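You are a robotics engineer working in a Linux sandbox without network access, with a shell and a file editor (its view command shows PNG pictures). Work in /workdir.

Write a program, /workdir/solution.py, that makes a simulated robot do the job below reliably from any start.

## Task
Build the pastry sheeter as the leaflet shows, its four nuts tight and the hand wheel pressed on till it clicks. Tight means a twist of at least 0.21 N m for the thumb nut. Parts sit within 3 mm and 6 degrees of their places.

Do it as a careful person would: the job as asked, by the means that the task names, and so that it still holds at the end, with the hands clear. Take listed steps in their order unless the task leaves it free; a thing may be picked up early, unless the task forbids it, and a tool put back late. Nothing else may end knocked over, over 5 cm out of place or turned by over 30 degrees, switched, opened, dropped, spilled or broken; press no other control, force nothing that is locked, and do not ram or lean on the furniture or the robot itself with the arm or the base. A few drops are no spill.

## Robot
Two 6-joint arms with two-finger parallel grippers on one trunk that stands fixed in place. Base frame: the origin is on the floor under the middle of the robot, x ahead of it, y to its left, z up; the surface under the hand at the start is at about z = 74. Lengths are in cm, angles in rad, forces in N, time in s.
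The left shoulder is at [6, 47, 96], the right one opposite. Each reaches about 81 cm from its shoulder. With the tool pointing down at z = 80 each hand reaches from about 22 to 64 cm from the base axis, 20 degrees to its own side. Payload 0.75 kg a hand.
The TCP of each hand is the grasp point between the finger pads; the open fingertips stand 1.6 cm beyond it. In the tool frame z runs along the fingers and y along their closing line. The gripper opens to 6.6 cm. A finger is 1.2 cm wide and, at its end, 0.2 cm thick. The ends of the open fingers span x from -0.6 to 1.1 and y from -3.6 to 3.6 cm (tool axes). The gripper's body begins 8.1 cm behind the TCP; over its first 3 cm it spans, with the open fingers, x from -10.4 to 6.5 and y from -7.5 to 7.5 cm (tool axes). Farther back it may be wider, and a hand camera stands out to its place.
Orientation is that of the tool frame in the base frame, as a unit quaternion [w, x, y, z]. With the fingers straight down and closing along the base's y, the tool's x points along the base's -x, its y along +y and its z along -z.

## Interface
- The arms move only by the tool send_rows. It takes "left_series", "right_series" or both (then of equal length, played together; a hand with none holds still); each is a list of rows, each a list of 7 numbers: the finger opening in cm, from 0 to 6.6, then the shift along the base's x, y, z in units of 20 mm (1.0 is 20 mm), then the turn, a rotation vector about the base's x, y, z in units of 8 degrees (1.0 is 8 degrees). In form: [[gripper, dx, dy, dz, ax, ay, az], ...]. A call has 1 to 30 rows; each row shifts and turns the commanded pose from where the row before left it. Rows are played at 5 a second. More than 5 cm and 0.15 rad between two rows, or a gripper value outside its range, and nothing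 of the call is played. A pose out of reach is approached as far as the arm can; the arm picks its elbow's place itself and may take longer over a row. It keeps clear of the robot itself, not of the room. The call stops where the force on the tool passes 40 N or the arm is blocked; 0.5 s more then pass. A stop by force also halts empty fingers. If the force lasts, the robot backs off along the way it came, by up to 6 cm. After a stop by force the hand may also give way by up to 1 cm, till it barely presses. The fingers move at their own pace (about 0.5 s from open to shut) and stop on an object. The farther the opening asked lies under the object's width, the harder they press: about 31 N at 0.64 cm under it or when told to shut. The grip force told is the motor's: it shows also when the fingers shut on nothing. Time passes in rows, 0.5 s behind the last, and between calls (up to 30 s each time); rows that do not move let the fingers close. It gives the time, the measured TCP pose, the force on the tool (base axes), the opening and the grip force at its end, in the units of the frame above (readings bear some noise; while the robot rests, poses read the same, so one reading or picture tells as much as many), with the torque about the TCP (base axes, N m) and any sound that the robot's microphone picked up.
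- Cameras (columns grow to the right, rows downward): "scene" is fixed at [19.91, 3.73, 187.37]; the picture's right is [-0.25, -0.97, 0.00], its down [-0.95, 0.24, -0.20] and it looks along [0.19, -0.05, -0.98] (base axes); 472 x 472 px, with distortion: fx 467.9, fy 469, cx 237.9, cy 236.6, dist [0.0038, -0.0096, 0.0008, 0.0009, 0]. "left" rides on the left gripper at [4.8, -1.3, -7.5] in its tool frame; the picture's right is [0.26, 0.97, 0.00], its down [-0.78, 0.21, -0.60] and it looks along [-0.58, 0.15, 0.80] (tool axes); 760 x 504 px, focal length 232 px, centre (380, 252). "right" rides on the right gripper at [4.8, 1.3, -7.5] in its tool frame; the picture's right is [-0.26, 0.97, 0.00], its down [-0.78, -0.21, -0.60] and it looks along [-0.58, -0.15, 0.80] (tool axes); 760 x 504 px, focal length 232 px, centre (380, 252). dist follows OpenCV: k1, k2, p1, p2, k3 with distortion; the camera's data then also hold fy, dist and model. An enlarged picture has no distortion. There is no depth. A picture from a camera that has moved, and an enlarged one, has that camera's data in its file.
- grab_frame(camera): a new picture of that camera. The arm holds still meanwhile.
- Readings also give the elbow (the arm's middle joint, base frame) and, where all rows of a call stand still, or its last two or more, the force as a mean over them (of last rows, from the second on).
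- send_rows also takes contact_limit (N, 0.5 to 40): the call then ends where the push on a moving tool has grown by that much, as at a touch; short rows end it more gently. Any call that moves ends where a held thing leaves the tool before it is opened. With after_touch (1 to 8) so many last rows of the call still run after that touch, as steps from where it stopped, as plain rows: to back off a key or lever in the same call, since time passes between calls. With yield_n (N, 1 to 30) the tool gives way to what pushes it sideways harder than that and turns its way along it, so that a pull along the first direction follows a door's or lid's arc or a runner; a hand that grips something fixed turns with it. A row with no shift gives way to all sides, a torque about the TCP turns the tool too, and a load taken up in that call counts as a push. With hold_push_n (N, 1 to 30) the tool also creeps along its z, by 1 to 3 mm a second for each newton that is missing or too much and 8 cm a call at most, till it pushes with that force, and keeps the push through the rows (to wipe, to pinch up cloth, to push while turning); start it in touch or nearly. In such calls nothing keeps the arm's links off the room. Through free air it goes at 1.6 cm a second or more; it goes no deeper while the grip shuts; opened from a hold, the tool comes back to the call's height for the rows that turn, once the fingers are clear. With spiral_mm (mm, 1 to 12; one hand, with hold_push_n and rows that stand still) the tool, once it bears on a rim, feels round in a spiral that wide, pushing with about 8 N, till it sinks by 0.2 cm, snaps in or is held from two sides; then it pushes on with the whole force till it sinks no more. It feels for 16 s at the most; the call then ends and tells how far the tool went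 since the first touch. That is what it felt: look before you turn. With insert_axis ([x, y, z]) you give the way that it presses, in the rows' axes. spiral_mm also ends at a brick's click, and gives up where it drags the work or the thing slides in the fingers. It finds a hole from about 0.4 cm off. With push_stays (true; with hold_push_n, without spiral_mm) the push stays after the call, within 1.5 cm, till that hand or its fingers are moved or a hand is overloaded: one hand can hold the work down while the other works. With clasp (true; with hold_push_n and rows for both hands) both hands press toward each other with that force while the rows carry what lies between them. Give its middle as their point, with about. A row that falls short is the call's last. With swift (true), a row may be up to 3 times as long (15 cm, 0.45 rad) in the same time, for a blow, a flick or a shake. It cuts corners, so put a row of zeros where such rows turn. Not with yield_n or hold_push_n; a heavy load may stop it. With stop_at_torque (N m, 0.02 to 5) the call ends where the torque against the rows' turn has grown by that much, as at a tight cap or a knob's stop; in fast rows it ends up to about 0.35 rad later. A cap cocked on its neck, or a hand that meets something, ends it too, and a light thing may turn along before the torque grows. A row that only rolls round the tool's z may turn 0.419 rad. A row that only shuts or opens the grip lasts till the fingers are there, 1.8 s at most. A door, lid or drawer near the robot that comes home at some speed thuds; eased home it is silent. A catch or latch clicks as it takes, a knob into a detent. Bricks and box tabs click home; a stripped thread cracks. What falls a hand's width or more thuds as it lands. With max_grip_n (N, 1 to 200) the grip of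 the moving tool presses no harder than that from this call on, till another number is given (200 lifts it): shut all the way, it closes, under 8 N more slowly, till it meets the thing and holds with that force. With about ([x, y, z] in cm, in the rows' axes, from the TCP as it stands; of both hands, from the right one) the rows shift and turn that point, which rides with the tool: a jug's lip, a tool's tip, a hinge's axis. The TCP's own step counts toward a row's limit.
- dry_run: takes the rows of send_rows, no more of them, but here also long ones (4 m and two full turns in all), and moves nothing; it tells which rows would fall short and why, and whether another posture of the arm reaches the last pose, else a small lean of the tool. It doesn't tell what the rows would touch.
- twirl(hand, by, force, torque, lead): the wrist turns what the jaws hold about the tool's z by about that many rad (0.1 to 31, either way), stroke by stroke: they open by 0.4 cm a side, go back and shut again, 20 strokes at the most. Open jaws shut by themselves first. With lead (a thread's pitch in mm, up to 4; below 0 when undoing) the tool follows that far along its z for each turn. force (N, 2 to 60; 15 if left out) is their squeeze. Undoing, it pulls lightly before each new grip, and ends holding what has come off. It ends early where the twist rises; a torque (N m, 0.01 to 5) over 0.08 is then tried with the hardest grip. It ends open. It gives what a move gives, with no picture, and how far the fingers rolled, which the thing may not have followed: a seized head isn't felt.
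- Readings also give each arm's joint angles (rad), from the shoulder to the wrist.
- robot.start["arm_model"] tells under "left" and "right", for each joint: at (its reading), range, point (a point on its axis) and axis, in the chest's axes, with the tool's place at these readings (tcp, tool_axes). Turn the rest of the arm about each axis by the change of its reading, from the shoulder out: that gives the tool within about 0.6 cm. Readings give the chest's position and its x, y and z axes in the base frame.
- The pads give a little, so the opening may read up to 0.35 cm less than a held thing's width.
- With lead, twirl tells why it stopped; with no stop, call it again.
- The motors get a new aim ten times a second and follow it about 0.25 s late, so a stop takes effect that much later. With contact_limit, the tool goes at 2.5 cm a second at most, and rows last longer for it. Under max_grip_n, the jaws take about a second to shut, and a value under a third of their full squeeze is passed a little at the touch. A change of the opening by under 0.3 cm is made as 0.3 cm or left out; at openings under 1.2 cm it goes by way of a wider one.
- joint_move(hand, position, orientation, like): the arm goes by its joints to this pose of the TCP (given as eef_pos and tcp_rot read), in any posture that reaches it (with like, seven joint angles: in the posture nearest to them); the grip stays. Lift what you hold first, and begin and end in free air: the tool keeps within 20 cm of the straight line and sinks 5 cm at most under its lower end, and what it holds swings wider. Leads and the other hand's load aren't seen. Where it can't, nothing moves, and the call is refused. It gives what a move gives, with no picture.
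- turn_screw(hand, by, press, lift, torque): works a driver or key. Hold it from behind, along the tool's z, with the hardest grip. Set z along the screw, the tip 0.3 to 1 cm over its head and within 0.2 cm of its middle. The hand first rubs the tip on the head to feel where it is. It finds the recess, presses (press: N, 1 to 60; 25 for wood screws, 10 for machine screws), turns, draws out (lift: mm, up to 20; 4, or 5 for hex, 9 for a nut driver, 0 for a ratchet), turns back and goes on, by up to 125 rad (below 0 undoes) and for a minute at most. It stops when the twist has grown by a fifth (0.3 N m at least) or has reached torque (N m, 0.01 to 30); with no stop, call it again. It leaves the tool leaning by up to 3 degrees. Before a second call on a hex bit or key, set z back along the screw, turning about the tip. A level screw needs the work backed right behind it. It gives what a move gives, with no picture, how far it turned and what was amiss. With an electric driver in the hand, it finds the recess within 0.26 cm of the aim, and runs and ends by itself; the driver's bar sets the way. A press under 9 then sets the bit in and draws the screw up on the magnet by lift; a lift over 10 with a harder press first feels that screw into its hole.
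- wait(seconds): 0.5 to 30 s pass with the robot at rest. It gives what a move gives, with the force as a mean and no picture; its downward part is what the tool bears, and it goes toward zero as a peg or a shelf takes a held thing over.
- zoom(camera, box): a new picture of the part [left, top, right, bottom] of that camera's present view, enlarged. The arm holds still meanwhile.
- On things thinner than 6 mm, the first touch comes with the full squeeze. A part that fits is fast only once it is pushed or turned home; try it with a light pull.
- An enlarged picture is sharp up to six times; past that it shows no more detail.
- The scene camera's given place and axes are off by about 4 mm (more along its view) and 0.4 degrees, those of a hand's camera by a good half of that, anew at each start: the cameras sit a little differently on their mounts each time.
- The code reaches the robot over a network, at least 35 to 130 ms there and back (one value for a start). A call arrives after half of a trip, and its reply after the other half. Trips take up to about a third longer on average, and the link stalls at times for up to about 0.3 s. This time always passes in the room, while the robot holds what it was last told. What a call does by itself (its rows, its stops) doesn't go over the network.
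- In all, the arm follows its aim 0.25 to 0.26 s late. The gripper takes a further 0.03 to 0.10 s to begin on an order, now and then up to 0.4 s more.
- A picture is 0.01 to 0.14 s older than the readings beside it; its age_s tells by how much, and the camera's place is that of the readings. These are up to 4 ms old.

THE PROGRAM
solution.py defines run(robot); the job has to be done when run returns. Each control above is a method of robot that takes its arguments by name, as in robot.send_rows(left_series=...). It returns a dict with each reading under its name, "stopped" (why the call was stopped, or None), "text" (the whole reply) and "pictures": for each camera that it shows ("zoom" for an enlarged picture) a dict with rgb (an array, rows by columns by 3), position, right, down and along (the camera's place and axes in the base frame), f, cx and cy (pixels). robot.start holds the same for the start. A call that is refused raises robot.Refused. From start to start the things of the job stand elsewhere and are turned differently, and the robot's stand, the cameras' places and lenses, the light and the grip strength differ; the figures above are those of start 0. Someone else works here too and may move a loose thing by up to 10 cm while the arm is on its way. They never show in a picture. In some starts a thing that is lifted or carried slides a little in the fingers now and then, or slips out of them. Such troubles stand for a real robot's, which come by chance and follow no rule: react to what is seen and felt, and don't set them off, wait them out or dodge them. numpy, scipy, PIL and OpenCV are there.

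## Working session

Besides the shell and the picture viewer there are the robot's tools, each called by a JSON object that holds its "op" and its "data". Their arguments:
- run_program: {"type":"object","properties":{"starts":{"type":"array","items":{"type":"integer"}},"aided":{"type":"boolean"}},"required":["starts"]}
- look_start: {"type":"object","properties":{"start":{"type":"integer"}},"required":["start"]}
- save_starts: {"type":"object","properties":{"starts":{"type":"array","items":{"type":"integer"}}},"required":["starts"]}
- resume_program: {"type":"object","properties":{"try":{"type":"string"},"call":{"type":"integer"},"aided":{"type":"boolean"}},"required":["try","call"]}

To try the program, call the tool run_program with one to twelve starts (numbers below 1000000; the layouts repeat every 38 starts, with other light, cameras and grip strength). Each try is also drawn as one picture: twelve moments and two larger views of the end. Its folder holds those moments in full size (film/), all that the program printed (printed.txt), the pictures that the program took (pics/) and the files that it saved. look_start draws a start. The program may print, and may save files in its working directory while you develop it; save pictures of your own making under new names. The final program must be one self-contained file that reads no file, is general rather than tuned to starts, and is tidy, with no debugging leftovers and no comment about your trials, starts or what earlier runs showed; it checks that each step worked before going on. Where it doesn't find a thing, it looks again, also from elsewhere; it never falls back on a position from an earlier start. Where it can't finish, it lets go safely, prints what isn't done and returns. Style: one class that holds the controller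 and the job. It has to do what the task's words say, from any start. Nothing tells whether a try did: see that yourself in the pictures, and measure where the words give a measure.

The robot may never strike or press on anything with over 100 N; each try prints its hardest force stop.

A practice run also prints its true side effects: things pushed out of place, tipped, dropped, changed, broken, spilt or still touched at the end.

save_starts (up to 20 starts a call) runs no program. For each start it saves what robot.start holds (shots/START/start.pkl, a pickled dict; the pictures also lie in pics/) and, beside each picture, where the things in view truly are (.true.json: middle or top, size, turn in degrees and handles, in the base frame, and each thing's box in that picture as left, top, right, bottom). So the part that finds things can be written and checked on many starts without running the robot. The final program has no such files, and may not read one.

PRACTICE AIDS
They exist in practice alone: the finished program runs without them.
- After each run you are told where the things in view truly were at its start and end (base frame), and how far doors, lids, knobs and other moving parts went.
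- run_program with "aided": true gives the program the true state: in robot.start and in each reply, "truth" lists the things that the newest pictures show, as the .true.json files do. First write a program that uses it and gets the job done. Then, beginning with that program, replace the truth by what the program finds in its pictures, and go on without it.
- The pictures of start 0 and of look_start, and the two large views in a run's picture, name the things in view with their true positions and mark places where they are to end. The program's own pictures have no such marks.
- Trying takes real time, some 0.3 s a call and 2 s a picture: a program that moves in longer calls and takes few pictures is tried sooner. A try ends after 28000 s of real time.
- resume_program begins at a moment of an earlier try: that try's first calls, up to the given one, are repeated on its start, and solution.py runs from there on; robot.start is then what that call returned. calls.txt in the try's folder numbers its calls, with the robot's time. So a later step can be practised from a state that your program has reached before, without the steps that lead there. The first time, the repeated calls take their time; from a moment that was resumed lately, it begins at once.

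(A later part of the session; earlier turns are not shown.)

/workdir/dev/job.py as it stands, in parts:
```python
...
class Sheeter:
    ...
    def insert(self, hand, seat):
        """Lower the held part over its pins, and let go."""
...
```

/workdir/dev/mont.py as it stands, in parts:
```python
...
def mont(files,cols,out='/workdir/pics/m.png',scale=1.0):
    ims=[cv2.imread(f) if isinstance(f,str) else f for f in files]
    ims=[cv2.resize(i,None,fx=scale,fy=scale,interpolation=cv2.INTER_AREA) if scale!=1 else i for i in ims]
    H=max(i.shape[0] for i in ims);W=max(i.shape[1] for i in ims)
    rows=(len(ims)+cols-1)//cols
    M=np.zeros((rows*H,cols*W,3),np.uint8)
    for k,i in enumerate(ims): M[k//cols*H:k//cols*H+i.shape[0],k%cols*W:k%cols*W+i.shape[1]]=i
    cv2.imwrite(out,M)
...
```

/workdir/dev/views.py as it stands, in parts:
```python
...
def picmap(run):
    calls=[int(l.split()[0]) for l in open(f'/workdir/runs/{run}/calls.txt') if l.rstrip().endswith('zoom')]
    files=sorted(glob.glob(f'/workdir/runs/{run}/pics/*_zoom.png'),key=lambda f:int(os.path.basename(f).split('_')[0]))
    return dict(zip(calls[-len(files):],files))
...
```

```bash
cd /workdir; cat src/h_job.py; cat dev/wrap.py
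```

```text
    # ------------------------------------------------------------ handling a part

    def make_room(self, hand):
        for other in self.hands:
            if other is not hand and not other.part:
                self.park(other)

    def lose(self, part, why):
        """Forget a part that is not where it should be."""
        self.misses.append((part.kind.name, part.pose[:2, 3]))
        self.forget(part)
        raise RuntimeError(f"the {part.kind.name} {why}")

    def sight(self, hand, part, span):
        """Measure a part that rests, or that the other hand holds, from close by."""
        view, shape = self.close_view(hand, part, span + 0.7), part.kind.shape
        if self.holder(part):
            found = locate(view, shape, part.pose[None], span, doubt(2, 0.4))
            if found.score < 0.3:
                raise RuntimeError(f"the {part.kind.name} is not to be seen in the other hand")
        else:
            headings = (0,) if span < 2 else range(0, 360, 12) if part.kind is WHEEL else (0, -6, 6)
            found = make_out(view, part.kind, part.pose, span) if part.unsure else locate(
                view, shape, poses_round(part.pose, headings), span, doubt((0.5, 0.5, 10), (2, 2, 0.15)))
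            if found.score < 0.4:
                self.lose(part, "is not where it was")
        part.pose, part.unsure, part.doubt = found.pose, False, 0.0

    def grips(self, hand, grasp):
        return abs(self.width(hand) - grasp.width) < (0.6 if grasp.square is None else 1.6) and self.width(hand) > 0.5

    def feel(self, hand):
        """Measure how the part lies in the fingers."""
        part, grasp = hand.part, hand.grasp
        if not self.grips(hand, grasp):
            raise RuntimeError(f"the {part.kind.name} is not in the fingers")
        part.pose = self.tool(hand) @ inverse(grasp.pose)
        for span, tilts in ((0.9, [0, -7, 7]), (2.5, range(-35, 36, 7))):
            view = self.close_view(hand, part, span + 0.6)
            if grasp.square is None:
                poses = view.tool @ shift(*PAD) @ turn(1, tilts) @ shift(*-PAD) @ inverse(grasp.pose)
                prior = doubt((0.8, 6, 0.8), (0.6, 0.1, 0.6), view.tool)
            else:
                poses, prior = view.tool @ inverse(np.array([grasp.pose, grasp.square])), doubt(10, 0.6)
            found = locate(view, part.kind.shape, poses, span, prior, view.tool[:3, ::2].T)
            if found.score > (0.45 if span < 1 else 0.3):
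                hand.grasp = Record(**{**vars(grasp), "pose": inverse(found.pose) @ view.tool, "cost": 0.0})
                part.pose = found.pose
                return
        raise RuntimeError(f"the {part.kind.name} lies oddly in the fingers")

    def pick(self, hand, part, pose, grasp):
        """Take a part from where it rests, or from the other hand; pose is the one that the grasp refers to.

        If the part lies otherwise than was thought, it is left for a new choice of grasp.
        """
        part.pose, giver = pose, self.holder(part)
        way = -(pose @ grasp.pose)[:3, 2] if giver else UP
        self.make_room(hand)
        self.set_jaws(hand, spread_for(grasp, 1.2))
        self.travel(hand, lifted(pose @ grasp.pose, 5.0, way))
        hand.way_out = way
        self.sight(hand, part, 1.0 if giver else 3.0)
        if not giver and (np.array(apart(pose, part.pose)) > (1.5, 8)).any():
            return
        self.slide(hand, lifted(part.pose @ grasp.pose, 2.6, way), learn=True)
        self.sight(hand, part, 0.6)
        tool = part.pose @ grasp.pose
        self.settle(hand, lifted(tool, 2.0, way), 0.12, way)
        self.slide(hand, lifted(tool, 0.5, way))
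        if apart(self.tool(hand), tool)[0] > 1.1:
            raise RuntimeError(f"the fingers do not get round the {part.kind.name}")
        self.settle(hand, tool, 0.1, way)
        if grasp.sink:
            self.slide(hand, lifted(tool, -grasp.sink))
        self.set_jaws(hand, 0.0)
        if not self.grips(hand, grasp):
            self.set_jaws(hand, spread_for(grasp, 1.2))
            if not giver:
                self.fallen.add(part.kind.name)
                self.lose(part, "was not between the fingers")
            raise RuntimeError(f"the fingers missed the {part.kind.name}")
        hand.part, hand.grasp = part, Record(**{**vars(grasp), "pose": inverse(part.pose) @ self.tool(hand)})
        hand.way_out = UP
        if giver:
            self.let_go(giver, -self.tool(giver)[:3, 2], 5.0, 1.2)
        else:
            self.slide(hand, lifted(self.tool(hand), 3.0), 1.5)
        self.feel(hand)

    def let_go(self, hand, way, rise, slack):
        tool, grasp = self.tool(hand), hand.grasp
        hand.part = hand.grasp = None
        self.set_jaws(hand, spread_for(grasp, slack))
        self.slide(hand, lifted(tool, rise, way), 1.5)

    def set_down(self, hand, spot, measure=True):
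        """Put the held part on the table."""
        self.make_room(hand)
        part, pose = hand.part, spot.pose
        self.travel(hand, lifted(pose @ hand.grasp.pose, 3.0))
        if measure:
            self.feel(hand)
        tool = lifted(pose @ hand.grasp.pose, max(spot.fall - 0.3, 0))
        self.slide(hand, lifted(tool, 0.6), learn=measure)
        self.slide(hand, lifted(tool, 0.05))
        part.pose, part.unsure = pose, not measure or hand.grasp.square is not None
        part.relays += 1
        self.let_go(hand, UP, 4.0, 0.6)

    def put_away(self, hand):
        """Put the held part on the nearest free spot, in whichever stance suits the grasp."""
        held = hand.part.kind
        stance = min(held.stances[bool(held.stand):], key=lambda stance: (stance @ hand.grasp.pose)[2, 2])
        poses = self.free_spots(held, stance)
        costs = strain(hand, poses @ hand.grasp.pose) + length(poses[:, :3, 3] - self.tool(hand)[:3, 3], axis=1) / 10
        way = approach(hand, hand.grasp, site(poses[np.argsort(costs)[:40:5]], self.world(), LEAVING, fall=1.5))
        if way.pose is None:
            raise RuntimeError(f"there is no room for the {held.name}")
        self.fallen.add(held.name)
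        self.set_down(hand, way, measure=False)

    def hand_over(self, hand, meeting):
        self.make_room(hand)
        self.travel(hand, meeting.pose @ hand.grasp.pose)
        self.feel(hand)
        hand.part.relays += 1
        self.pick(meeting.taker, hand.part, hand.part.pose @ meeting.turn, meeting.take)

    # ------------------------------------------------------------ mounting a part

    def line_up(self, hand, seat):
        """Bring the held part to just before its seat; returns the tool's pose for the part seated, and the fall."""
        self.make_room(hand)
        place = self.seat_site(seat)
        way = approach(hand, hand.grasp, place)
        local = inverse(self.base) @ way.pose
        self.travel(hand, lifted(way.pose @ hand.grasp.pose, seat.entry + 1.5, place.way))
        hand.way_out = place.way
        for _ in range(3):
            base = self.sight_base(hand, 0.3, doubt((0.05, 0.05, 0.06), 0.025))
            if base.score < 0.2 and base.seen > 100:
                raise RuntimeError("the base is not where it was")
            self.feel(hand)
            tool = base.pose @ local @ hand.grasp.pose
            error = step_between(self.tool(hand), tool)
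            self.slide(hand, lifted(tool, seat.entry + 0.8, place.way), learn=True)
            if length(np.cross(error[3:], place.way)) < 0.4 and length(error[:3]) < 0.04:
                break
        self.settle(hand, lifted(tool, seat.entry + 0.25, place.way), way=place.way)
        return tool, way.fall

    def height_over(self, hand, tool):
        return (self.tool(hand) - tool)[:3, 3] @ hand.way_out

    def lower(self, hand, tool, seat, end):
        """Move the held part along its pins to a height over its seat, feeling for the holes where it bears."""
        searches = 0
        while self.height_over(hand, tool) > end + 0.2:
            height = self.height_over(hand, tool)
            goal = max(height - (0.9 if height > seat.entry - 2 else 2.5), end - 0.1)
            self.slide(hand, lifted(tool, goal, hand.way_out), 0.6)
            if self.height_over(hand, tool) > goal + 0.3:
                if self.height_over(hand, tool) < min(end + 0.8, seat.fall + 0.3):
                    return
                if searches == 3:
                    raise RuntimeError(f"the {hand.part.kind.name} does not go on")
                self.seek(hand, hand.way_out)
                searches += 1

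    def insert(self, hand, seat):
        """Lower the held part over its pins, and let go."""
        part = hand.part
        tool, fall = self.line_up(hand, seat)
        self.lower(hand, tool, seat, fall)
        part.pose, part.seat = self.base @ seat.pose, seat
        self.let_go(hand, UP, max(4.0, seat.entry + 1 - self.height_over(hand, tool)), 0.6)
        self.check_seated(hand, part)

    def press_on(self, hand, seat):
        """Push the held wheel onto the axle until it clicks, and try it with a light pull."""
        wheel = hand.part
        tool, _ = self.line_up(hand, seat)
        self.slide(hand, lifted(tool, seat.entry - 0.3, hand.way_out), 0.6)
        for force in (10, 20, 26, 30):
            self.seek(hand, hand.way_out, force)
            if re.search(r"heard:.*(snap|click)", self.reading["text"]):
                break
        else:
            raise RuntimeError("the hand wheel does not click")
        self.slide(hand, lifted(self.tool(hand), np.clip(-self.height_over(hand, tool), 0.1, 0.3), hand.way_out))
        self.feel(hand)
        wheel.seat, wheel.fast = seat, True
        self.let_go(hand, -self.tool(hand)[:3, 2], 4.0, 0.6)

    def check_seated(self, hand, part):
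        """A part that stayed above its seat counts as loose again, where it is."""
        heights = np.arange(0, part.seat.entry + 0.5, 0.5)
        poses = lifted(part.pose, heights, self.base[:3, :3] @ part.seat.way)
        view = self.aimed_at(self.hand_view(hand, carry(poses[[0, -1]], part.kind.shape.corners).reshape(-1, 3)), part)
        found = locate(view, part.kind.shape, poses, 0.3, doubt(3, 0.4))
        if found.score < 0.3:
            self.fallen.add(part.kind.name)
            self.lose(part, "is not on its seat")
        if found.pose[2, 3] - part.pose[2, 3] > 0.25 or (np.array(apart(found.pose, part.pose)) > (0.45, 5)).any():
            part.pose, part.seat = found.pose, None

    def mount(self, seat):
        """Bring a part to its seat, by way of another grasp if need be."""
        for _ in range(10):
            if self.part_on(seat):
                return
            held = [hand.part for hand in self.hands if hand.part]
            if not held and not any(part.kind is seat.kind for part in self.loose()):
                self.sweep(seat.kind)
            parts = held or [part for part in self.loose() if part.kind is seat.kind]
            plan = self.plan(parts, seat) if parts and parts[0].kind is seat.kind else None
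            if plan is None and held:
                self.put_away(self.holder(held[0]))
            elif plan is None:
                raise RuntimeError(f"no {seat.kind.name} is within reach")
            elif not held:
                self.pick(plan.hand, plan.part, plan.pose, plan.grasp)
            elif plan.meeting and plan.meeting.taker:
                self.hand_over(plan.hand, plan.meeting)
            elif plan.meeting:
                self.set_down(plan.hand, plan.meeting)
            elif seat.kind is WHEEL:
                self.press_on(plan.hand, seat)
            else:
                self.insert(plan.hand, seat)
        raise RuntimeError(f"the {seat.kind.name} does not get to its place")

    def fetch_ahead(self):
        """Bring nearer the parts that the growing machine would put out of reach."""
        for part in self.loose():
            seat = [seat for seat in SEATS if seat.kind is part.kind][-1]
            if part.kind.stand or self.pick_cost(part, self.machine_before(seat)) <= self.pick_cost(part, self.world()) + 4:
                continue
            for _ in range(4):
                plan = self.plan([part], seat, ahead=True)
                if plan and self.holder(part):
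                    self.set_down(plan.hand, plan.meeting)
                    break
                if plan:
                    self.pick(plan.hand, part, plan.pose, plan.grasp)
            if self.holder(part):
                self.put_away(self.holder(part))

    # ------------------------------------------------------------ tightening a nut

    def thread_left(self, hand, nut):
        """Measure a nut on its post; returns how far it has still to go."""
        foot = self.base @ lifted(nut.seat.pose, -THREAD_LENGTH)
        found = locate(self.close_view(hand, nut), NUT.shape, lifted(foot, np.arange(0, 1.5, 0.3)), 0.3,
                       doubt((3, 3, 20), (0.1, 0.1, 1)))
        if found.score < 0.3:
            self.fallen.add(NUT.name)
            self.lose(nut, "is not on its post")
        nut.pose = shift(*found.pose[:2, 3], max(found.pose[2, 3], foot[2, 3]))
        return nut.pose[2, 3] - foot[2, 3]

    def swing(self, stroke, nut, start, end):
        """Move the hand about the nut's axis between two angles of a stroke, following the thread."""
        angles = np.linspace(start, end, int(abs(end - start) / 0.28) + 2)[1:]
        tools = nut.pose @ spin(2, -angles) @ stroke.grasp
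        tools[:, 2, 3] -= PITCH * angles / (2 * np.pi)
        self.follow(stroke.hand, self.posture(stroke.hand, tools))

    def screw(self, stroke, nut, twists, step):
        """Turn the gripped nut through a stroke, noting the twists, until it is tight or the fingers slip on it.

        Returns the angle and the highest twist that was reached, over the wrist's own friction.
        """
        hand, angle, peak = stroke.hand, 0.0, 0.0
        while angle < stroke.arc and peak < TIGHT:
            idle = np.clip(np.median(twists[:20]), 0.02, 0.12)
            goal = min(angle + (0.1 if max(twists[-3:]) > idle + 0.12 else step), stroke.arc)
            self.swing(stroke, nut, angle, goal)
            angle, tool = goal, self.tool(hand)
            twists.append(tool[:3, 2] @ self.reading[hand.side + "_wrist_torque"] / tool[2, 2])
            peak = max(peak, np.mean(twists[-stroke.samples:]) - idle)
            if length((tool @ inverse(stroke.grasp) - nut.pose)[:2, 3]) > 0.4:
                break
        return angle, peak

    def tighten(self, nut):
        """Run a nut down its thread, stroke by stroke, until it is tight."""
        foot = shift(*nut.pose[:2, 3], TABLE + THREAD_FOOT)
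        nut.pose, twists = lifted(foot, THREAD_LENGTH), [0.08]
        world = join(*(moved(shape, pose) for shape, pose in self.standing() if pose is not nut.pose))
        stroke = max((best_stroke(hand, foot, world) for hand in self.hands), key=lambda stroke: stroke.worth)
        if not stroke.worth:
            raise RuntimeError("no hand can turn the nut")
        hand, near_misses = stroke.hand, 0
        self.make_room(hand)
        self.set_jaws(hand, NUT_OPENING)
        self.travel(hand, lifted(nut.pose @ stroke.grasp, 3.0))
        left = self.thread_left(hand, nut)
        self.settle(hand, lifted(nut.pose @ stroke.grasp, 1.8), 0.15)
        for _ in range(int(70 / stroke.arc)):
            self.settle(hand, nut.pose @ stroke.grasp, 0.12)
            self.set_jaws(hand, 0.0, 32)
            angle, peak = self.screw(stroke, nut, twists, 1.1 if left > 0.3 else 0.3)
            self.set_jaws(hand, NUT_OPENING)
            left = self.thread_left(hand, nut)
            near_misses += peak > LEAST_TIGHT and left < 0.22
            if left < 0.22 and (peak >= TIGHT or near_misses >= 3):
                nut.fast = True
                self.slide(hand, lifted(self.tool(hand), 4.0), 1.5)
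                return
            self.swing(stroke, nut, angle, 0.0)
        raise RuntimeError("a thumb nut does not get tight")

    # ------------------------------------------------------------ the job

    def recover(self):
        """Draw the hands back, take stock of what they hold, and look at everything again."""
        for hand in self.hands:
            if hand.part and self.width(hand) < 0.5:
                self.fallen.add(hand.part.kind.name)
                self.forget(hand.part)
                hand.part = hand.grasp = None
            if not (hand.part or hand.opening):
                self.set_jaws(hand, self.width(hand) + 1.2)
        for hand in sorted(self.hands, key=lambda hand: bool(hand.part)):
            if self.tool(hand)[2, 3] < 98:
                self.slide(hand, lifted(self.tool(hand), 4.0, hand.way_out))
            hand.way_out = UP
        for hand in self.hands:
            try:
                if hand.part:
                    self.feel(hand)
            except RuntimeError:
                self.put_away(hand)
        self.survey()
        for hand in self.hands:
            self.take_command(hand, TABLE)

    def persist(self, step, *arguments):
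        """Do a step, and try again after each trouble."""
        for attempt in range(7):
            try:
                if attempt:
                    self.recover()
                return step(*arguments)
            except RuntimeError as trouble:
                reason = trouble
                print("trouble:", reason)
        raise RuntimeError(reason)

    def part_on(self, seat):
        return next((part for part in self.parts if part.seat is seat), None)

    def complete(self, seat):
        self.mount(seat)
        if seat.kind is NUT and not self.part_on(seat).fast:
            self.tighten(self.part_on(seat))

    def get_ready(self):
        self.wake()
        self.find_base()
        self.calibrate()
        self.survey()

    def assemble(self):
        for seat in SEATS:
            self.persist(self.complete, seat)
        for hand in self.hands:
            self.persist(self.park, hand)
import sys,pickle,time,os,json,traceback,functools; sys.path.insert(0,'/workdir/dev')
import job
from job import *
np.set_printoptions(precision=2,suppress=True,linewidth=220)
class Proxy:
    def __init__(s,r,n=0): s.r=r; s.n=n; s.start=r.start; s.Refused=r.Refused; s.fmax=0
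    def __getattr__(s,k):
        f=getattr(s.r,k)
        def g(**a):
            s.n+=1; o=f(**a)
            if o.get('stopped'): print('   STOP',s.n,k,o['stopped'][:100])
            t=o.get('text','')
            if 'short by' in t and k!='dry_run': print('   SHORT',s.n,t[t.find('(row'):t.find('(row')+90].split('\n')[0])
            for l in t.splitlines():
                if any(w in l.lower() for w in ('sound','heard','click','thud','crack')): print('   HEARD',s.n,l[:150])
            return o
        return g
OBJ=list(KINDS)+list(SEATS)
class P(pickle.Pickler):
    def persistent_id(s,o):
        if isinstance(o,Record):
            for i,x in enumerate(OBJ):
                if x is o: return i
class U(pickle.Unpickler):
    def persistent_load(s,i): return OBJ[i]
def save(S,tag):
    d={k:v for k,v in vars(S).items() if k!='robot'}; d['n']=S.robot.n
    P(open(f'state_{S.robot.n:04d}_{tag}.pkl','wb')).dump(d)
def restore(robot,f):
    d=U(open(f,'rb')).load(); S=Dev.__new__(Dev); S.robot=Proxy(robot,d.pop('n')); vars(S).update(d); return S
def desc(g):
    z=g.pose[:3,2]; return '%+.1f/%+.0f%s'%(carry(g.pose,PAD[None])[0,0],np.degrees(np.arcsin(np.clip(z[0] if abs(z[1])<.05 else np.hypot(*z[:2]),-1,1))),('*' if g.width==5.4 else '')+('' if g.final else '~'))
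def vec(a,b):
    v=to_vector(inverse(a)@b); return 'mm%s deg%s'%((v[3:]*10).round(1),np.degrees(v[:3]).round(1))
def overlay(view,shape,pose,name):
    im=np.ascontiguousarray(view.rgb[:,:,::-1].clip(0,255).astype(np.uint8))
    for p in visible_edges(view,shape,pose).places: cv2.circle(im,(int(round(p[0]*8)),int(round(p[1]*8))),7,(255,0,255),-1,cv2.LINE_AA,3)
    os.makedirs('ov',exist_ok=True); cv2.imwrite(f'ov/{name}.jpg',im)
CUR=[None]; T0=time.time()
_locate=job.locate
def locate_(view,shape,poses,*a,**k):
    f=_locate(view,shape,poses,*a,**k); S=CUR[0]; who=sys._getframe(1).f_code.co_name
    if getattr(view,'hand',None) and who not in('recognise','thread_left'):
        name=next((k.name for k in KINDS if k.shape is shape),'?')
        print('    %d %s %s sc %.2f n %d %s'%(S.robot.n,who,name[:9],f.score,f.seen,vec(poses[0],f.pose)))
        overlay(view,shape,f.pose,'%04d_%s'%(S.robot.n,who))
        if os.path.exists('/workdir/dev/keepviews'):
            pickle.dump((view.rgb,view.focal,view.centre+.5,view.pose,view.blockers,name,poses,a,k,f.pose),open('ov/%04d.pkl'%S.robot.n,'wb'))
    return f
job.locate=locate_
class Dev(Sheeter):
    def log(s,*a): print('%d m%.0f'%(s.robot.n,(time.time()-T0)/60),*a,flush=True)
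    def send(s,hand,aims,**k):
        a0,q0=hand.aim.copy(),s.joints(hand)
        try: super().send(hand,aims,**k)
        finally:
            with open('moves.pkl','ab') as f: pickle.dump(dict(n=s.robot.n,side=hand.side,a0=a0,q0=q0,aims=np.array(aims),q=s.joints(hand),F=s.reading[hand.side+'_wrist_force'],T=s.reading[hand.side+'_wrist_torque'],held=hand.part and hand.part.kind.name,who=[sys._getframe(i).f_code.co_name for i in (1,2,3,4)],t=s.reading['clock']),f)
    def scene_view(s):
        v=super().scene_view(); pickle.dump((v.rgb.clip(0,255).astype(np.uint8),v.focal,v.centre+.5,v.pose),open('scene.pkl','wb')); return v
    def survey(s):
        super().survey(); s.log('survey',' '.join('%s(%.0f,%.0f)%s'%(p.kind.name[:2]+p.kind.name.split()[-1][:2],*p.pose[:2,3],'?%.0f'%p.doubt if p.doubt else '') for p in s.parts if not p.seat))
    def adjust(s):
        m=super().adjust(); s._m=m; return m
    def calibrate(s):
        try: super().calibrate()
        finally:
            s.log('calib base',s.base[:2,3],'yaw %.1f'%np.degrees(np.arctan2(*s.base[1::-1,0])),'misfit',getattr(s,'_m',np.zeros(0)).round(1),'scene',s.scene_error[:2,3])
            for h in s.hands: print('   ',h.side,np.degrees(h.offsets),vec(np.eye(4),h.skew))
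    def plan(s,parts,seat,**k):
        t=time.process_time(); p=super().plan(parts,seat,**k)
        s.log('plan',seat.kind.name,'%.0fs'%(time.process_time()-t),p and 'cost %.1f %s %s %s'%(p.cost,p.hand.side,desc(p.grasp),'' if not p.meeting else 'via %s %s'%(p.meeting.pose[:3,3].round(),desc(p.meeting.take) if p.meeting.taker else 'table')))
        return p
    def settle(s,hand,goal,*a,**k):
        n=s.robot.n; super().settle(hand,goal,*a,**k); print('    %d settle %d %s'%(s.robot.n,s.robot.n-n,vec(goal,s.tool(hand))))
    def slide(s,hand,goal,*a,**k):
        super().slide(hand,goal,*a,**k)
        if sys._getframe(1).f_code.co_name not in('settle','let_go'): print('    %d slide %s F%s d%.1f'%(s.robot.n,(step_between(goal,s.tool(hand))[3:]*10).round(1),np.round(s.reading[hand.side+'_wrist_force']),joints_for(hand.side,goal)[1]))
    def set_jaws(s,hand,o,*a):
        super().set_jaws(hand,o,*a)
        if o==0: print('    %d shut %.2f'%(s.robot.n,s.width(hand)))
    def mount(s,seat):
        save(s,'s%d'%[x is seat for x in SEATS].index(True)); return super().mount(seat)
    def seek(s,hand,way,*a):
        t=s.tool(hand); super().seek(hand,way,*a); print('    %d SEEK %s %s'%(s.robot.n,(step_between(t,s.tool(hand))[3:]*10).round(1),np.degrees(step_between(t,s.tool(hand))[:3]).round(1)))
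    def screw(s,stroke,nut,twists,step):
        n=len(twists); r=super().screw(stroke,nut,twists,step)
        print('    %d SCREW %s lean %.0f arc %.1f left %.1f -> %.1f peak %.2f w%.2f |'%(s.robot.n,stroke.hand.side[0],np.degrees(np.arcsin(np.hypot(*stroke.grasp[:2,2]))),stroke.arc,10*(nut.pose[2,3]-86.9),*r,s.width(stroke.hand)),' '.join('%.0f'%(100*t) for t in twists[n:])); return r
    def tighten(s,nut):
        save(s,'tighten'); super().tighten(nut)
    def recover(s):
        s.log('RECOVER',[s.width(h) for h in s.hands]); super().recover(); save(s,'rec')
def begin(robot):
    sys.stdout=open("log.txt","w",buffering=1)
    f='/workdir/dev/resume.txt'; path=open(f).read().strip() if os.path.exists(f) else ''
    S=restore(robot,path) if path else Dev(Proxy(robot)); CUR[0]=S; return S,bool(path)
def moves(f):
    o=[]
    with open(f,'rb') as h:
        while True:
            try: o.append(pickle.load(h))
            except EOFError: return o
```

```bash
cd /workdir; ls runs | tail -8; cat dev/ev.sh dev/lg.sh; grep -n "plan thumb" runs/036_start0/log.txt | head; awk '/plan thumb/{f=1} f' runs/036_start0/log.txt | grep -v "SCREW\|settle 0\|shut" | head -60 | cut -c1-170
```

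```text
032_start14
033_start14
034_start14
035_start14
036_start0
036_start5
036_start7
036_start8
#!/bin/sh
for d in /workdir/runs/$1*; do echo "== $(basename $d)"; grep 'trouble\|HEARD\|STOP\|SHORT\|SEEK\|DONE\|FAILED\|Error' $d/log.txt | grep -v 'sank and bears\|raise ' | sed 's/send_rows stopped in//' | cut -c1-${2:-120} | uniq -c | sed 's/^ *1 *//' | head -${3:-30}; done
#!/bin/sh
# compact log: lg.sh run [grep-v pattern] [tail]
grep -v '^ *\(File\|\^\|~\|self\.\|s\.\|try\|n=\|super\|raise\|save\|return\|Traceback\|if k\)' /workdir/runs/$1*/log.txt | grep -v "${2:-ZZZ}" | cut -c1-160 | tail -n ${3:-60}
314:483 m11 plan thumb nut 0s cost 2.9 right +0.0/+15 
324:496 m12 plan thumb nut 0s cost 0.9 right -0.1/+15 
396:791 m40 plan thumb nut 0s cost 2.2 right +0.0/-5 
406:803 m40 plan thumb nut 0s cost 0.4 right -0.0/-7 
420:830 m41 plan thumb nut 0s cost 2.2 right +0.0/-5 
430:842 m41 plan thumb nut 0s cost 0.4 right -0.1/-8 
463:968 m51 plan thumb nut 1s cost 9.5 right +0.0/-15 via [35. -0. 74.] table
473:981 m51 plan thumb nut 0s cost 7.6 right +0.0/-16 via [30.  3. 74.] table
477:990 m52 plan thumb nut 0s cost 2.1 left +0.0/-10 
487:1003 m52 plan thumb nut 0s cost 0.5 left +0.0/-12 
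483 m11 plan thumb nut 0s cost 2.9 right +0.0/+15 
    488 sight thumb nut sc 0.76 n 95 mm[ 1.5  0.3 -1.3] deg[0.  0.1 0. ]
    489 slide [-1.5  0.2 -2. ] F[-11.  -7.   5.] d44.1
    490 sight thumb nut sc 0.74 n 95 mm[-0.3 -0.1  0.4] deg[ 0.  0. -0.]
    491 settle 1 mm[ 0.4  0.7 -0.5] deg[-0.1  0.   0.1]
    492 slide [-0.2  0.2 -0.4] F[-3. -2.  5.] d44.0
    493 settle 1 mm[ 0.7 -0.8  0.8] deg[0.2 0.1 0.1]
    495 slide [-1.1  0.  -0.8] F[-1. -2. -9.] d44.1
    496 feel thumb nut sc 0.77 n 64 mm[ 1.4 -0.1  0.2] deg[ 0.3 -0.6  0. ]
496 m12 plan thumb nut 0s cost 0.9 right -0.1/+15 
    500 sight_base base sc 0.66 n 105 mm[-0.1 -0.   0.1] deg[-0.  0.  0.]
    501 feel thumb nut sc 0.67 n 65 mm[-0.1  0.   0. ] deg[ 0.   0.3 -0. ]
    502 slide [0.3 1.2 0.4] F[20. 18.  1.] d56.0
    503 settle 1 mm[-0.9 -0.3 -0.7] deg[-0.  -0.  -0.3]
    504 slide [ 0.7  0.5 -0.4] F[ 6.  5. 10.] d55.6
    507 check_seated thumb nut sc 0.67 n 94 mm[-0.5  0.2  0.5] deg[-0.9 -0.6  0. ]
    513 settle 1 mm[ 0.4 -0.7 -0.4] deg[0.3 0.2 0.3]
    517 settle 4 mm[-0.5  0.  -1.6] deg[ 0.3 -0.   0. ]
    572 settle 1 mm[ 0.1  0.5 -0.5] deg[-0.  -0.1 -0.2]
    591 settle 3 mm[-0.5 -0.2  0.3] deg[ 0.2 -0.2 -0.1]
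    690 settle 2 mm[ 0.2 -0.1 -0.4] deg[-0.1 -0.2 -0.1]
    781 settle 2 mm[0.2 1.  0.9] deg[-0.4  0.  -0.1]
    791 slide [-1.1 -1.8 -2.4] F[ -2.  -0. -10.] d53.0
791 m40 plan thumb nut 0s cost 2.2 right +0.0/-5 
    795 sight thumb nut sc 0.62 n 91 mm[-0.1 -0.4 -1.9] deg[-0.1 -0.1  6. ]
    796 slide [-0.5 -0.4  0.5] F[-3. -2.  4.] d55.4
    797 sight thumb nut sc 0.59 n 93 mm[-0.  -0.   0.2] deg[-0.1 -0.1  0. ]
    798 settle 1 mm[-0.5 -0.3 -0.3] deg[ 0.2 -0.1 -0. ]
    799 slide [-1.1 -0.5 -0.8] F[-0. -1.  5.] d55.4
    800 settle 1 mm[-0.3 -0.5 -0.2] deg[ 0.2 -0.1 -0.2]
    802 slide [-0.3 -0.1 -1.9] F[ 0. -1. -8.] d55.5
    803 feel thumb nut sc 0.56 n 71 mm[ 0.9 -0.5 -0.3] deg[-0.1 -2.2 -0. ]
803 m40 plan thumb nut 0s cost 0.4 right -0.0/-7 
    808 sight_base base sc 0.57 n 60 mm[0.1 0.  0.2] deg[-0. -0. -0.]
    809 feel thumb nut sc 0.59 n 71 mm[ 0.6 -0.  -0.4] deg[ 0.4 -1.7 -0. ]
    810 slide [-0.2  0.8 -2.5] F[19. 21.  0.] d54.4
    811 settle 1 mm[-0.  -0.7 -0.3] deg[-0.2 -0.1 -0.3]
    812 slide [ 1.1 -0.3  3.6] F[ 7.  9. 13.] d54.0
   STOP 813 send_rows stopped in row 2 (right hand): it sank and bears again, or is held from two sides; the commanded pos
    813 SEEK [ 3.7  1.1 -5.8] [ 2.1 -2.   0.1]
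   HEARD 815 heard: thud
    816 check_seated thumb nut sc 0.28 n 89 mm[ 0.5  2.  -5. ] deg[-1.  -1.2  0. ]
trouble: the thumb nut is not on its seat
816 m41 RECOVER [2.64, 3.44]
    817 slide [ 1.9  2.5 10.4] F[-9. -9. -8.] d55.9
828 m41 survey hawh(54,-30) thnu(33,3) thnu(42,-13) thnu(70,-15)?1
830 m41 plan thumb nut 0s cost 2.2 right +0.0/-5 
    834 sight thumb nut sc 0.69 n 91 mm[ 2.  -0.4 -2.5] deg[-0.1 -0.3  6. ]
    835 slide [-0.3 -1.6 -2.6] F[2. 6. 4.] d55.4
    836 sight thumb nut sc 0.71 n 92 mm[-0.   0.2  0.4] deg[0.1 0.  0.2]
    837 settle 1 mm[ 1.1  0.4 -0.1] deg[-0.3  0.  -0.3]
    838 slide [-0.5  0.  -0.4] F[2. 2. 4.] d55.3
    839 settle 1 mm[ 0.1  0.1 -0.4] deg[-0.1 -0.1  0.1]
    841 slide [-0.9 -0.8 -1.5] F[-1. -1. -8.] d55.4
    842 feel thumb nut sc 0.59 n 68 mm[ 1.4 -0.1 -0.7] deg[-0.1 -3.3 -0. ]
842 m41 plan thumb nut 0s cost 0.4 right -0.1/-8 
    847 sight_base base sc 0.56 n 62 mm[ 0.2 -0.   0.3] deg[-0.  0. -0.]
    848 feel thumb nut sc 0.60 n 69 mm[ 0.2  0.  -0. ] deg[ 0.1 -0.6 -0. ]
    849 slide [-1.1 -1.5 -1.9] F[16. 16. -1.] d54.5
    850 settle 1 mm[-0.5 -0.2 -1.6] deg[ 0.2 -0.1 -0.1]
```

```bash
cd /workdir; awk '/plan thumb/{f=1} f' runs/036_start7/log.txt | head -75 | cut -c1-150; tail -3 runs/036_start7/calls.txt; cat dev/views.py dev/sub.py
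```

```text
570 m15 plan thumb nut 0s cost 1.3 left +0.0/+0 
    575 sight thumb nut sc 0.62 n 94 mm[ 0.4 -0.9 -1.9] deg[-0.2  0.1 -6. ]
    576 slide [ 2.7 -0.6 10. ] F[ 4. -5.  5.] d51.5
    577 sight thumb nut sc 0.64 n 92 mm[ 0.   0.1 -0.1] deg[ 0.1  0.2 -0.3]
    582 settle 5 mm[-1.6 -1.1 -1.5] deg[ 0.1 -0.3 -0.1]
    583 slide [ 0.5 -1.7  3. ] F[ 2. -6.  5.] d51.5
    585 settle 2 mm[ 0.2 -0.2 -0.5] deg[0.2 0.1 0.1]
    586 shut 2.70
    587 slide [-0.9  1.1 -1.7] F[-3.  4. -8.] d51.5
    588 feel thumb nut sc 0.52 n 70 mm[ 3.4  0.5 -2.7] deg[ 0.4 -5.1  0. ]
588 m15 plan thumb nut 0s cost 0.4 left -0.2/-5 
    592 sight_base base sc 0.76 n 57 mm[-0.1 -0.1 -0. ] deg[ 0. -0.  0.]
    593 feel thumb nut sc 0.54 n 70 mm[-0.1  0.   0.2] deg[-0.   0.2  0. ]
    594 slide [ 0.1 -0.7 -2.3] F[ 4. -5.  6.] d54.5
    599 settle 5 mm[-0.7  0.2  0.3] deg[-0.1 -0.2 -0.1]
    600 slide [0.8 0.2 3.5] F[ 7. -5. 11.] d54.1
   STOP 601 send_rows stopped in row 2 (left hand): it sank and bears again, or is held from two sides; the commanded pose
    601 SEEK [-3.3 -0.4 -7.7] [-1.  -1.5  0. ]
    604 check_seated thumb nut sc 0.63 n 94 mm[-0.7  1.1 -1. ] deg[ 1.3  0.1 -0. ]
    611 settle 3 mm[ 0.6 -0.3 -2.8] deg[-0.   0.4  0.1]
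    612 settle 1 mm[ 0.1 -0.5  0.3] deg[-0.1 -0.   0. ]
    613 shut 2.68
    619 SCREW l lean 0 arc 5.8 left 7.7 -> 5.8 peak 0.02 w2.68 | 10 4 9 10 3 6
    624 settle 1 mm[ 0.9 -0.7 -0.9] deg[ 0.1 -0.1 -0. ]
    625 shut 2.66
    631 SCREW l lean 0 arc 5.8 left 6.1 -> 5.8 peak 0.02 w2.64 | 10 9 3 7 1 1
    638 settle 3 mm[ 0.1  0.3 -0.3] deg[-0.1 -0.1  0.1]
    639 shut 2.62
    645 SCREW l lean 0 arc 5.8 left 4.8 -> 5.8 peak 0.01 w2.62 | 4 6 7 7 5 7
    652 settle 3 mm[-0.2 -0.1  0.4] deg[-0.2  0.2  0.1]
    653 shut 2.60
    659 SCREW l lean 0 arc 5.8 left 3.7 -> 5.8 peak 0.04 w2.60 | 10 9 8 11 2 3
    663 settle 0 mm[-0.1  0.5 -0.5] deg[0.1 0.1 0.1]
    664 shut 2.62
    670 SCREW l lean 0 arc 5.8 left 3.5 -> 5.8 peak 0.04 w2.62 | 8 9 11 6 5 7
    674 settle 0 mm[-0.   0.5  1.9] deg[-0.1 -0.1  0.1]
    675 shut 2.62
    695 SCREW l lean 0 arc 5.8 left 1.9 -> 5.8 peak 0.03 w2.62 | 6 9 9 8 5 7 7 9 8 8 10 8 8 7 8 7 6 7 8 7
    699 settle 0 mm[ 0.2  0.7 -0.8] deg[-0.1 -0.1  0.3]
    700 shut 2.64
    712 SCREW l lean 0 arc 5.8 left 0.3 -> 3.2 peak 0.32 w2.62 | 11 4 4 6 7 7 7 7 10 31 35 39
    715 slide [-0.2  0.2 -0.8] F[-2.  2. -9.] d56.4
715 m27 plan thumb nut 0s cost 2.7 left +0.0/+15 
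    719 sight thumb nut sc 0.70 n 94 mm[ 0.3 -0.3 -1.9] deg[ 0.2  0.  -6.1]
    720 slide [ 0.4 -0.1  1.9] F[ 2. -5.  5.] d46.9
    721 sight thumb nut sc 0.70 n 95 mm[-0.2 -0.1  0.4] deg[0.  0.1 0.1]
    722 settle 1 mm[ 0.3 -0.5  0.1] deg[-0.1  0.1 -0.2]
    723 slide [-0.9  0.2  0.2] F[ 2. -5.  5.] d46.9
    727 settle 4 mm[ 0.1  0.3 -0.6] deg[-0.2  0.1 -0.1]
    728 shut 2.70
    729 slide [-1.4  1.3 -1.2] F[ -1.   3. -10.] d47.1
    730 feel thumb nut sc 0.72 n 69 mm[0.6 0.5 0.7] deg[-0.1 -0.5 -0. ]
730 m27 plan thumb nut 0s cost 0.6 left -0.1/+14 
    734 sight_base base sc 0.51 n 88 mm[0.  0.1 0.2] deg[-0. -0.  0.]
    735 feel thumb nut sc 0.71 n 70 mm[ 0.4  0.  -0.5] deg[-0.1 -0.5 -0. ]
    736 slide [-1.1  0.  -0.1] F[-20.  16.  -2.] d55.5
    737 settle 1 mm[ 0.2 -0.5 -0.2] deg[ 0.2 -0.2  0. ]
    738 slide [ 0.6 -0.3  1.9] F[-11.   8.   2.] d55.2
    739 slide [ 0.5 -0.5  1. ] F[ 2. -3.  5.] d55.1
    742 check_seated thumb nut sc 0.68 n 94 mm[-0.6 -0.5  0.2] deg[-0.2 -0.6  0. ]
    748 settle 1 mm[-1.1 -1.1 -1.5] deg[ 0.2 -0.1 -0.1]
    749 settle 1 mm[-0.1 -0.2 -0.8] deg[ 0.1  0.1 -0. ]
    750 shut 2.64
    753 SCREW l lean 30 arc 2.7 left 6.9 -> 2.7 peak 0.01 w2.62 | -16 -2 23
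    757 settle 0 mm[1.7 0.1 1.4] deg[-0.2  0.4  0.3]
    758 shut 2.64
    764 SCREW l lean 30 arc 2.7 left 7.0 -> 2.7 peak 0.04 w2.62 | 17 12 1 -5 -4 14
    770 settle 2 mm[-0.6  0.3  0.3] deg[-0.1 -0.1 -0.2]
    771 shut 2.66
    774 SCREW l lean 30 arc 2.7 left 6.8 -> 2.7 peak 0.00 w2.62 | -7 -9 -3
    780 settle 2 mm[ 0.1 -0.1 -1.1] deg[-0.   0.   0.2]
    781 shut 2.68
    784 SCREW l lean 30 arc 2.7 left 6.3 -> 2.7 peak 0.00 w2.62 | -9 -3 17
    788 settle 0 mm[1.5 0.5 1.4] deg[ 0.2  0.4 -0. ]
    789 shut 2.64
1391 2316.4 s send_rows
1392 2317.9 s send_rows
1393 2321.2 s send_rows
import sys,glob,re; sys.path.insert(0,'/workdir/dev')
from wrap import *
@functools.lru_cache
def picmap(run):
    calls=[int(l.split()[0]) for l in open(f'/workdir/runs/{run}/calls.txt') if l.rstrip().endswith('zoom')]
    files=sorted(glob.glob(f'/workdir/runs/{run}/pics/*_zoom.png'),key=lambda f:int(os.path.basename(f).split('_')[0]))
    return dict(zip(calls[-len(files):],files))
def state(run,n):
    F=sorted(glob.glob(f'/workdir/runs/{run}/state_*')); f=[f for f in F if int(os.path.basename(f)[6:10])<=n][-1:] or F[:1]
    return restore(Record(start=None,Refused=None),f[0])
def get_view(run,n,width):
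    s=state(run,n); f=picmap(run)[n]; p=json.load(open(f[:-3]+'json')); C=camera_pose(p)
    M=[m for m in moves(f'/workdir/runs/{run}/moves.pkl') if m['n']<n][-1]; h=s.hands[M['side']=='right']
    tool=tool_at(h.side,joints_for(h.side,C@inverse(h.mount),60.5)[0]+h.offsets)
    v=make_view(cv2.imread(f)[:,:,::-1],p['f'],(p['cx'],p['cy']),tool@h.mount@h.skew); v.tool=tool; v.s=s; v.h=h
    g=gripper(width); v.blockers=moved(sketch(planes=g.planes[-4:]-(0,0,0,.15),bounds=g.bounds[-4:]),inverse(v.pose)@tool); return v
def calls_of(run,pat): return [int(l.split()[0]) for l in open(f'/workdir/runs/{run}/log.txt') if re.search(pat,l)]
def sub(p,*pairs):
    p='/workdir/src/'+p if '/' not in p else p
    s=open(p).read()
    for a,b in pairs:
        if isinstance(a,tuple):
            i=s.index(a[0]); j=s.index(a[1],i) if a[1] else len(s); s=s[:i]+b+s[j:]
        else:
            assert a in s,(p,a); s=s.replace(a,b)
    open(p,'w').write(s)
```

```bash
cd /workdir; export OMP_NUM_THREADS=1 OPENBLAS_NUM_THREADS=1; cat dev/mont.py; for r in 036_start0 036_start7 036_start8; do echo $r; grep "feel thumb\|SEEK\|check_seated thumb" runs/$r/log.txt | awk '/thumb/{f=1} f' | cut -c1-100; done
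```

```text
import sys,cv2,numpy as np,glob
def mont(files,cols,out='/workdir/pics/m.png',scale=1.0):
    ims=[cv2.imread(f) if isinstance(f,str) else f for f in files]
    ims=[cv2.resize(i,None,fx=scale,fy=scale,interpolation=cv2.INTER_AREA) if scale!=1 else i for i in ims]
    H=max(i.shape[0] for i in ims);W=max(i.shape[1] for i in ims)
    rows=(len(ims)+cols-1)//cols
    M=np.zeros((rows*H,cols*W,3),np.uint8)
    for k,i in enumerate(ims): M[k//cols*H:k//cols*H+i.shape[0],k%cols*W:k%cols*W+i.shape[1]]=i
    cv2.imwrite(out,M)
if __name__=='__main__':
    mont(sys.argv[3:],int(sys.argv[1]),scale=float(sys.argv[2]))
036_start0
    496 feel thumb nut sc 0.77 n 64 mm[ 1.4 -0.1  0.2] deg[ 0.3 -0.6  0. ]
    501 feel thumb nut sc 0.67 n 65 mm[-0.1  0.   0. ] deg[ 0.   0.3 -0. ]
    507 check_seated thumb nut sc 0.67 n 94 mm[-0.5  0.2  0.5] deg[-0.9 -0.6  0. ]
    803 feel thumb nut sc 0.56 n 71 mm[ 0.9 -0.5 -0.3] deg[-0.1 -2.2 -0. ]
    809 feel thumb nut sc 0.59 n 71 mm[ 0.6 -0.  -0.4] deg[ 0.4 -1.7 -0. ]
    813 SEEK [ 3.7  1.1 -5.8] [ 2.1 -2.   0.1]
    816 check_seated thumb nut sc 0.28 n 89 mm[ 0.5  2.  -5. ] deg[-1.  -1.2  0. ]
    842 feel thumb nut sc 0.59 n 68 mm[ 1.4 -0.1 -0.7] deg[-0.1 -3.3 -0. ]
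    848 feel thumb nut sc 0.60 n 69 mm[ 0.2  0.  -0. ] deg[ 0.1 -0.6 -0. ]
    853 SEEK [-3.  -0.8 -6.2] [ 0.1 -0.3 -0.1]
    856 check_seated thumb nut sc 0.66 n 94 mm[-0.6 -0.6 -0.5] deg[-1.5  1.3 -0. ]
    981 feel thumb nut sc 0.67 n 67 mm[-0.6 -1.1  0.2] deg[-0.1 -0.8  0. ]
    986 feel thumb nut sc 0.84 n 67 mm[ 0.  -0.  -0.1] deg[-0.2  0.1  0. ]
    1003 feel thumb nut sc 0.65 n 66 mm[-0.  -0.2 -0.6] deg[ 0.1 -2.2  0. ]
    1008 feel thumb nut sc 0.62 n 67 mm[-0.  -0.   0.1] deg[-0.1  0.3 -0. ]
    1012 SEEK [-1.7  1.5 -6.4] [-0.6 -0.6  0.1]
    1015 check_seated thumb nut sc 0.61 n 90 mm[-1.7 -0.5 -0.6] deg[ 0.1  2.6 -0. ]
036_start7
    588 feel thumb nut sc 0.52 n 70 mm[ 3.4  0.5 -2.7] deg[ 0.4 -5.1  0. ]
    593 feel thumb nut sc 0.54 n 70 mm[-0.1  0.   0.2] deg[-0.   0.2  0. ]
    601 SEEK [-3.3 -0.4 -7.7] [-1.  -1.5  0. ]
    604 check_seated thumb nut sc 0.63 n 94 mm[-0.7  1.1 -1. ] deg[ 1.3  0.1 -0. ]
    730 feel thumb nut sc 0.72 n 69 mm[0.6 0.5 0.7] deg[-0.1 -0.5 -0. ]
    735 feel thumb nut sc 0.71 n 70 mm[ 0.4  0.  -0.5] deg[-0.1 -0.5 -0. ]
    742 check_seated thumb nut sc 0.68 n 94 mm[-0.6 -0.5  0.2] deg[-0.2 -0.6  0. ]
    981 feel thumb nut sc 0.54 n 66 mm[ 1.1 -1.5  0.2] deg[-0.1 -1.3  0. ]
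    986 feel thumb nut sc 0.56 n 68 mm[ 0.5 -0.1 -0.4] deg[-0.3 -1.5 -0. ]
    991 SEEK [-0.7 -0.1 -5.6] [ 0.2 -0.1 -0.1]
    994 check_seated thumb nut sc 0.58 n 83 mm[ 0.2  1.2 -0.2] deg[ 1.8  0.5 -0. ]
    1134 feel thumb nut sc 0.54 n 65 mm[ 0.4 -1.8  0.4] deg[-0.7 -0.1 -0. ]
    1139 feel thumb nut sc 0.59 n 66 mm[ 0.2 -0.1 -0.2] deg[-0.3 -0.2 -0. ]
    1145 check_seated thumb nut sc 0.59 n 95 mm[-0.4  0.3  1.1] deg[ 0.7  1.5 -0. ]
    1386 SEEK [-1.5 -9.5 -1.5] [0.3 1.5 1.5]
    1387 SEEK [ -1.8 -13.3   2. ] [1.5 0.1 2.3]
036_start8
    593 feel thumb nut sc 0.50 n 68 mm[ 2.7  0.2 -2.1] deg[-0.2 -3.9 -0. ]
    598 feel thumb nut sc 0.54 n 69 mm[ 0.8 -0.1 -1. ] deg[-0.1 -1.2 -0. ]
    607 check_seated thumb nut sc 0.19 n 93 mm[ 5.  -3.9  2.8] deg[-1.5 -3.2 -0. ]
    634 feel thumb nut sc 0.65 n 68 mm[ 0.7  0.2 -0.4] deg[ 0.3 -0.8  0. ]
    639 feel thumb nut sc 0.57 n 72 mm[ 0.3 -0.  -0.4] deg[-0.1 -0.8  0. ]
    650 check_seated thumb nut sc 0.57 n 95 mm[0.3 0.6 0.2] deg[-1.1 -0.7 -0. ]
    800 feel thumb nut sc 0.58 n 67 mm[ 1.3 -0.1 -0.5] deg[-0.2 -1.  -0. ]
    805 feel thumb nut sc 0.64 n 67 mm[ 0.   0.  -0.1] deg[-0.   0.1  0. ]
    812 check_seated thumb nut sc 0.61 n 94 mm[ 0.2 -0.1  0.8] deg[-0.7  0.2  0. ]
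    952 feel thumb nut sc 0.65 n 70 mm[ 0.3 -0.3  0.4] deg[ 0.1 -1.1  0. ]
    958 feel thumb nut sc 0.75 n 67 mm[-0.  -0.1  0.3] deg[-0.1 -0.1  0. ]
    962 SEEK [ 0.5 -3.3 -7.8] [-1.2  0.1  0.3]
    965 check_seated thumb nut sc 0.42 n 75 mm[4.7 2.6 3. ] deg[-0.9  0.6 -0. ]
```

```bash
cd /workdir; export OMP_NUM_THREADS=1 OPENBLAS_NUM_THREADS=1; cat > dev/nutfit.py <<'E'
import sys; sys.path.insert(0,'/workdir/dev')
from views import *
from mont import mont
ims=[]
for run,n in (('036_start7',588),('036_start7',593),('036_start8',598),('036_start7',577),('036_start0',809),('036_start8',965)):
    f=picmap(run)[n]; im=cv2.imread(f); ims.append(im[60:444,188:572])
mont(ims,3)
E
python3 dev/nutfit.py
```

```text
(no output)
```

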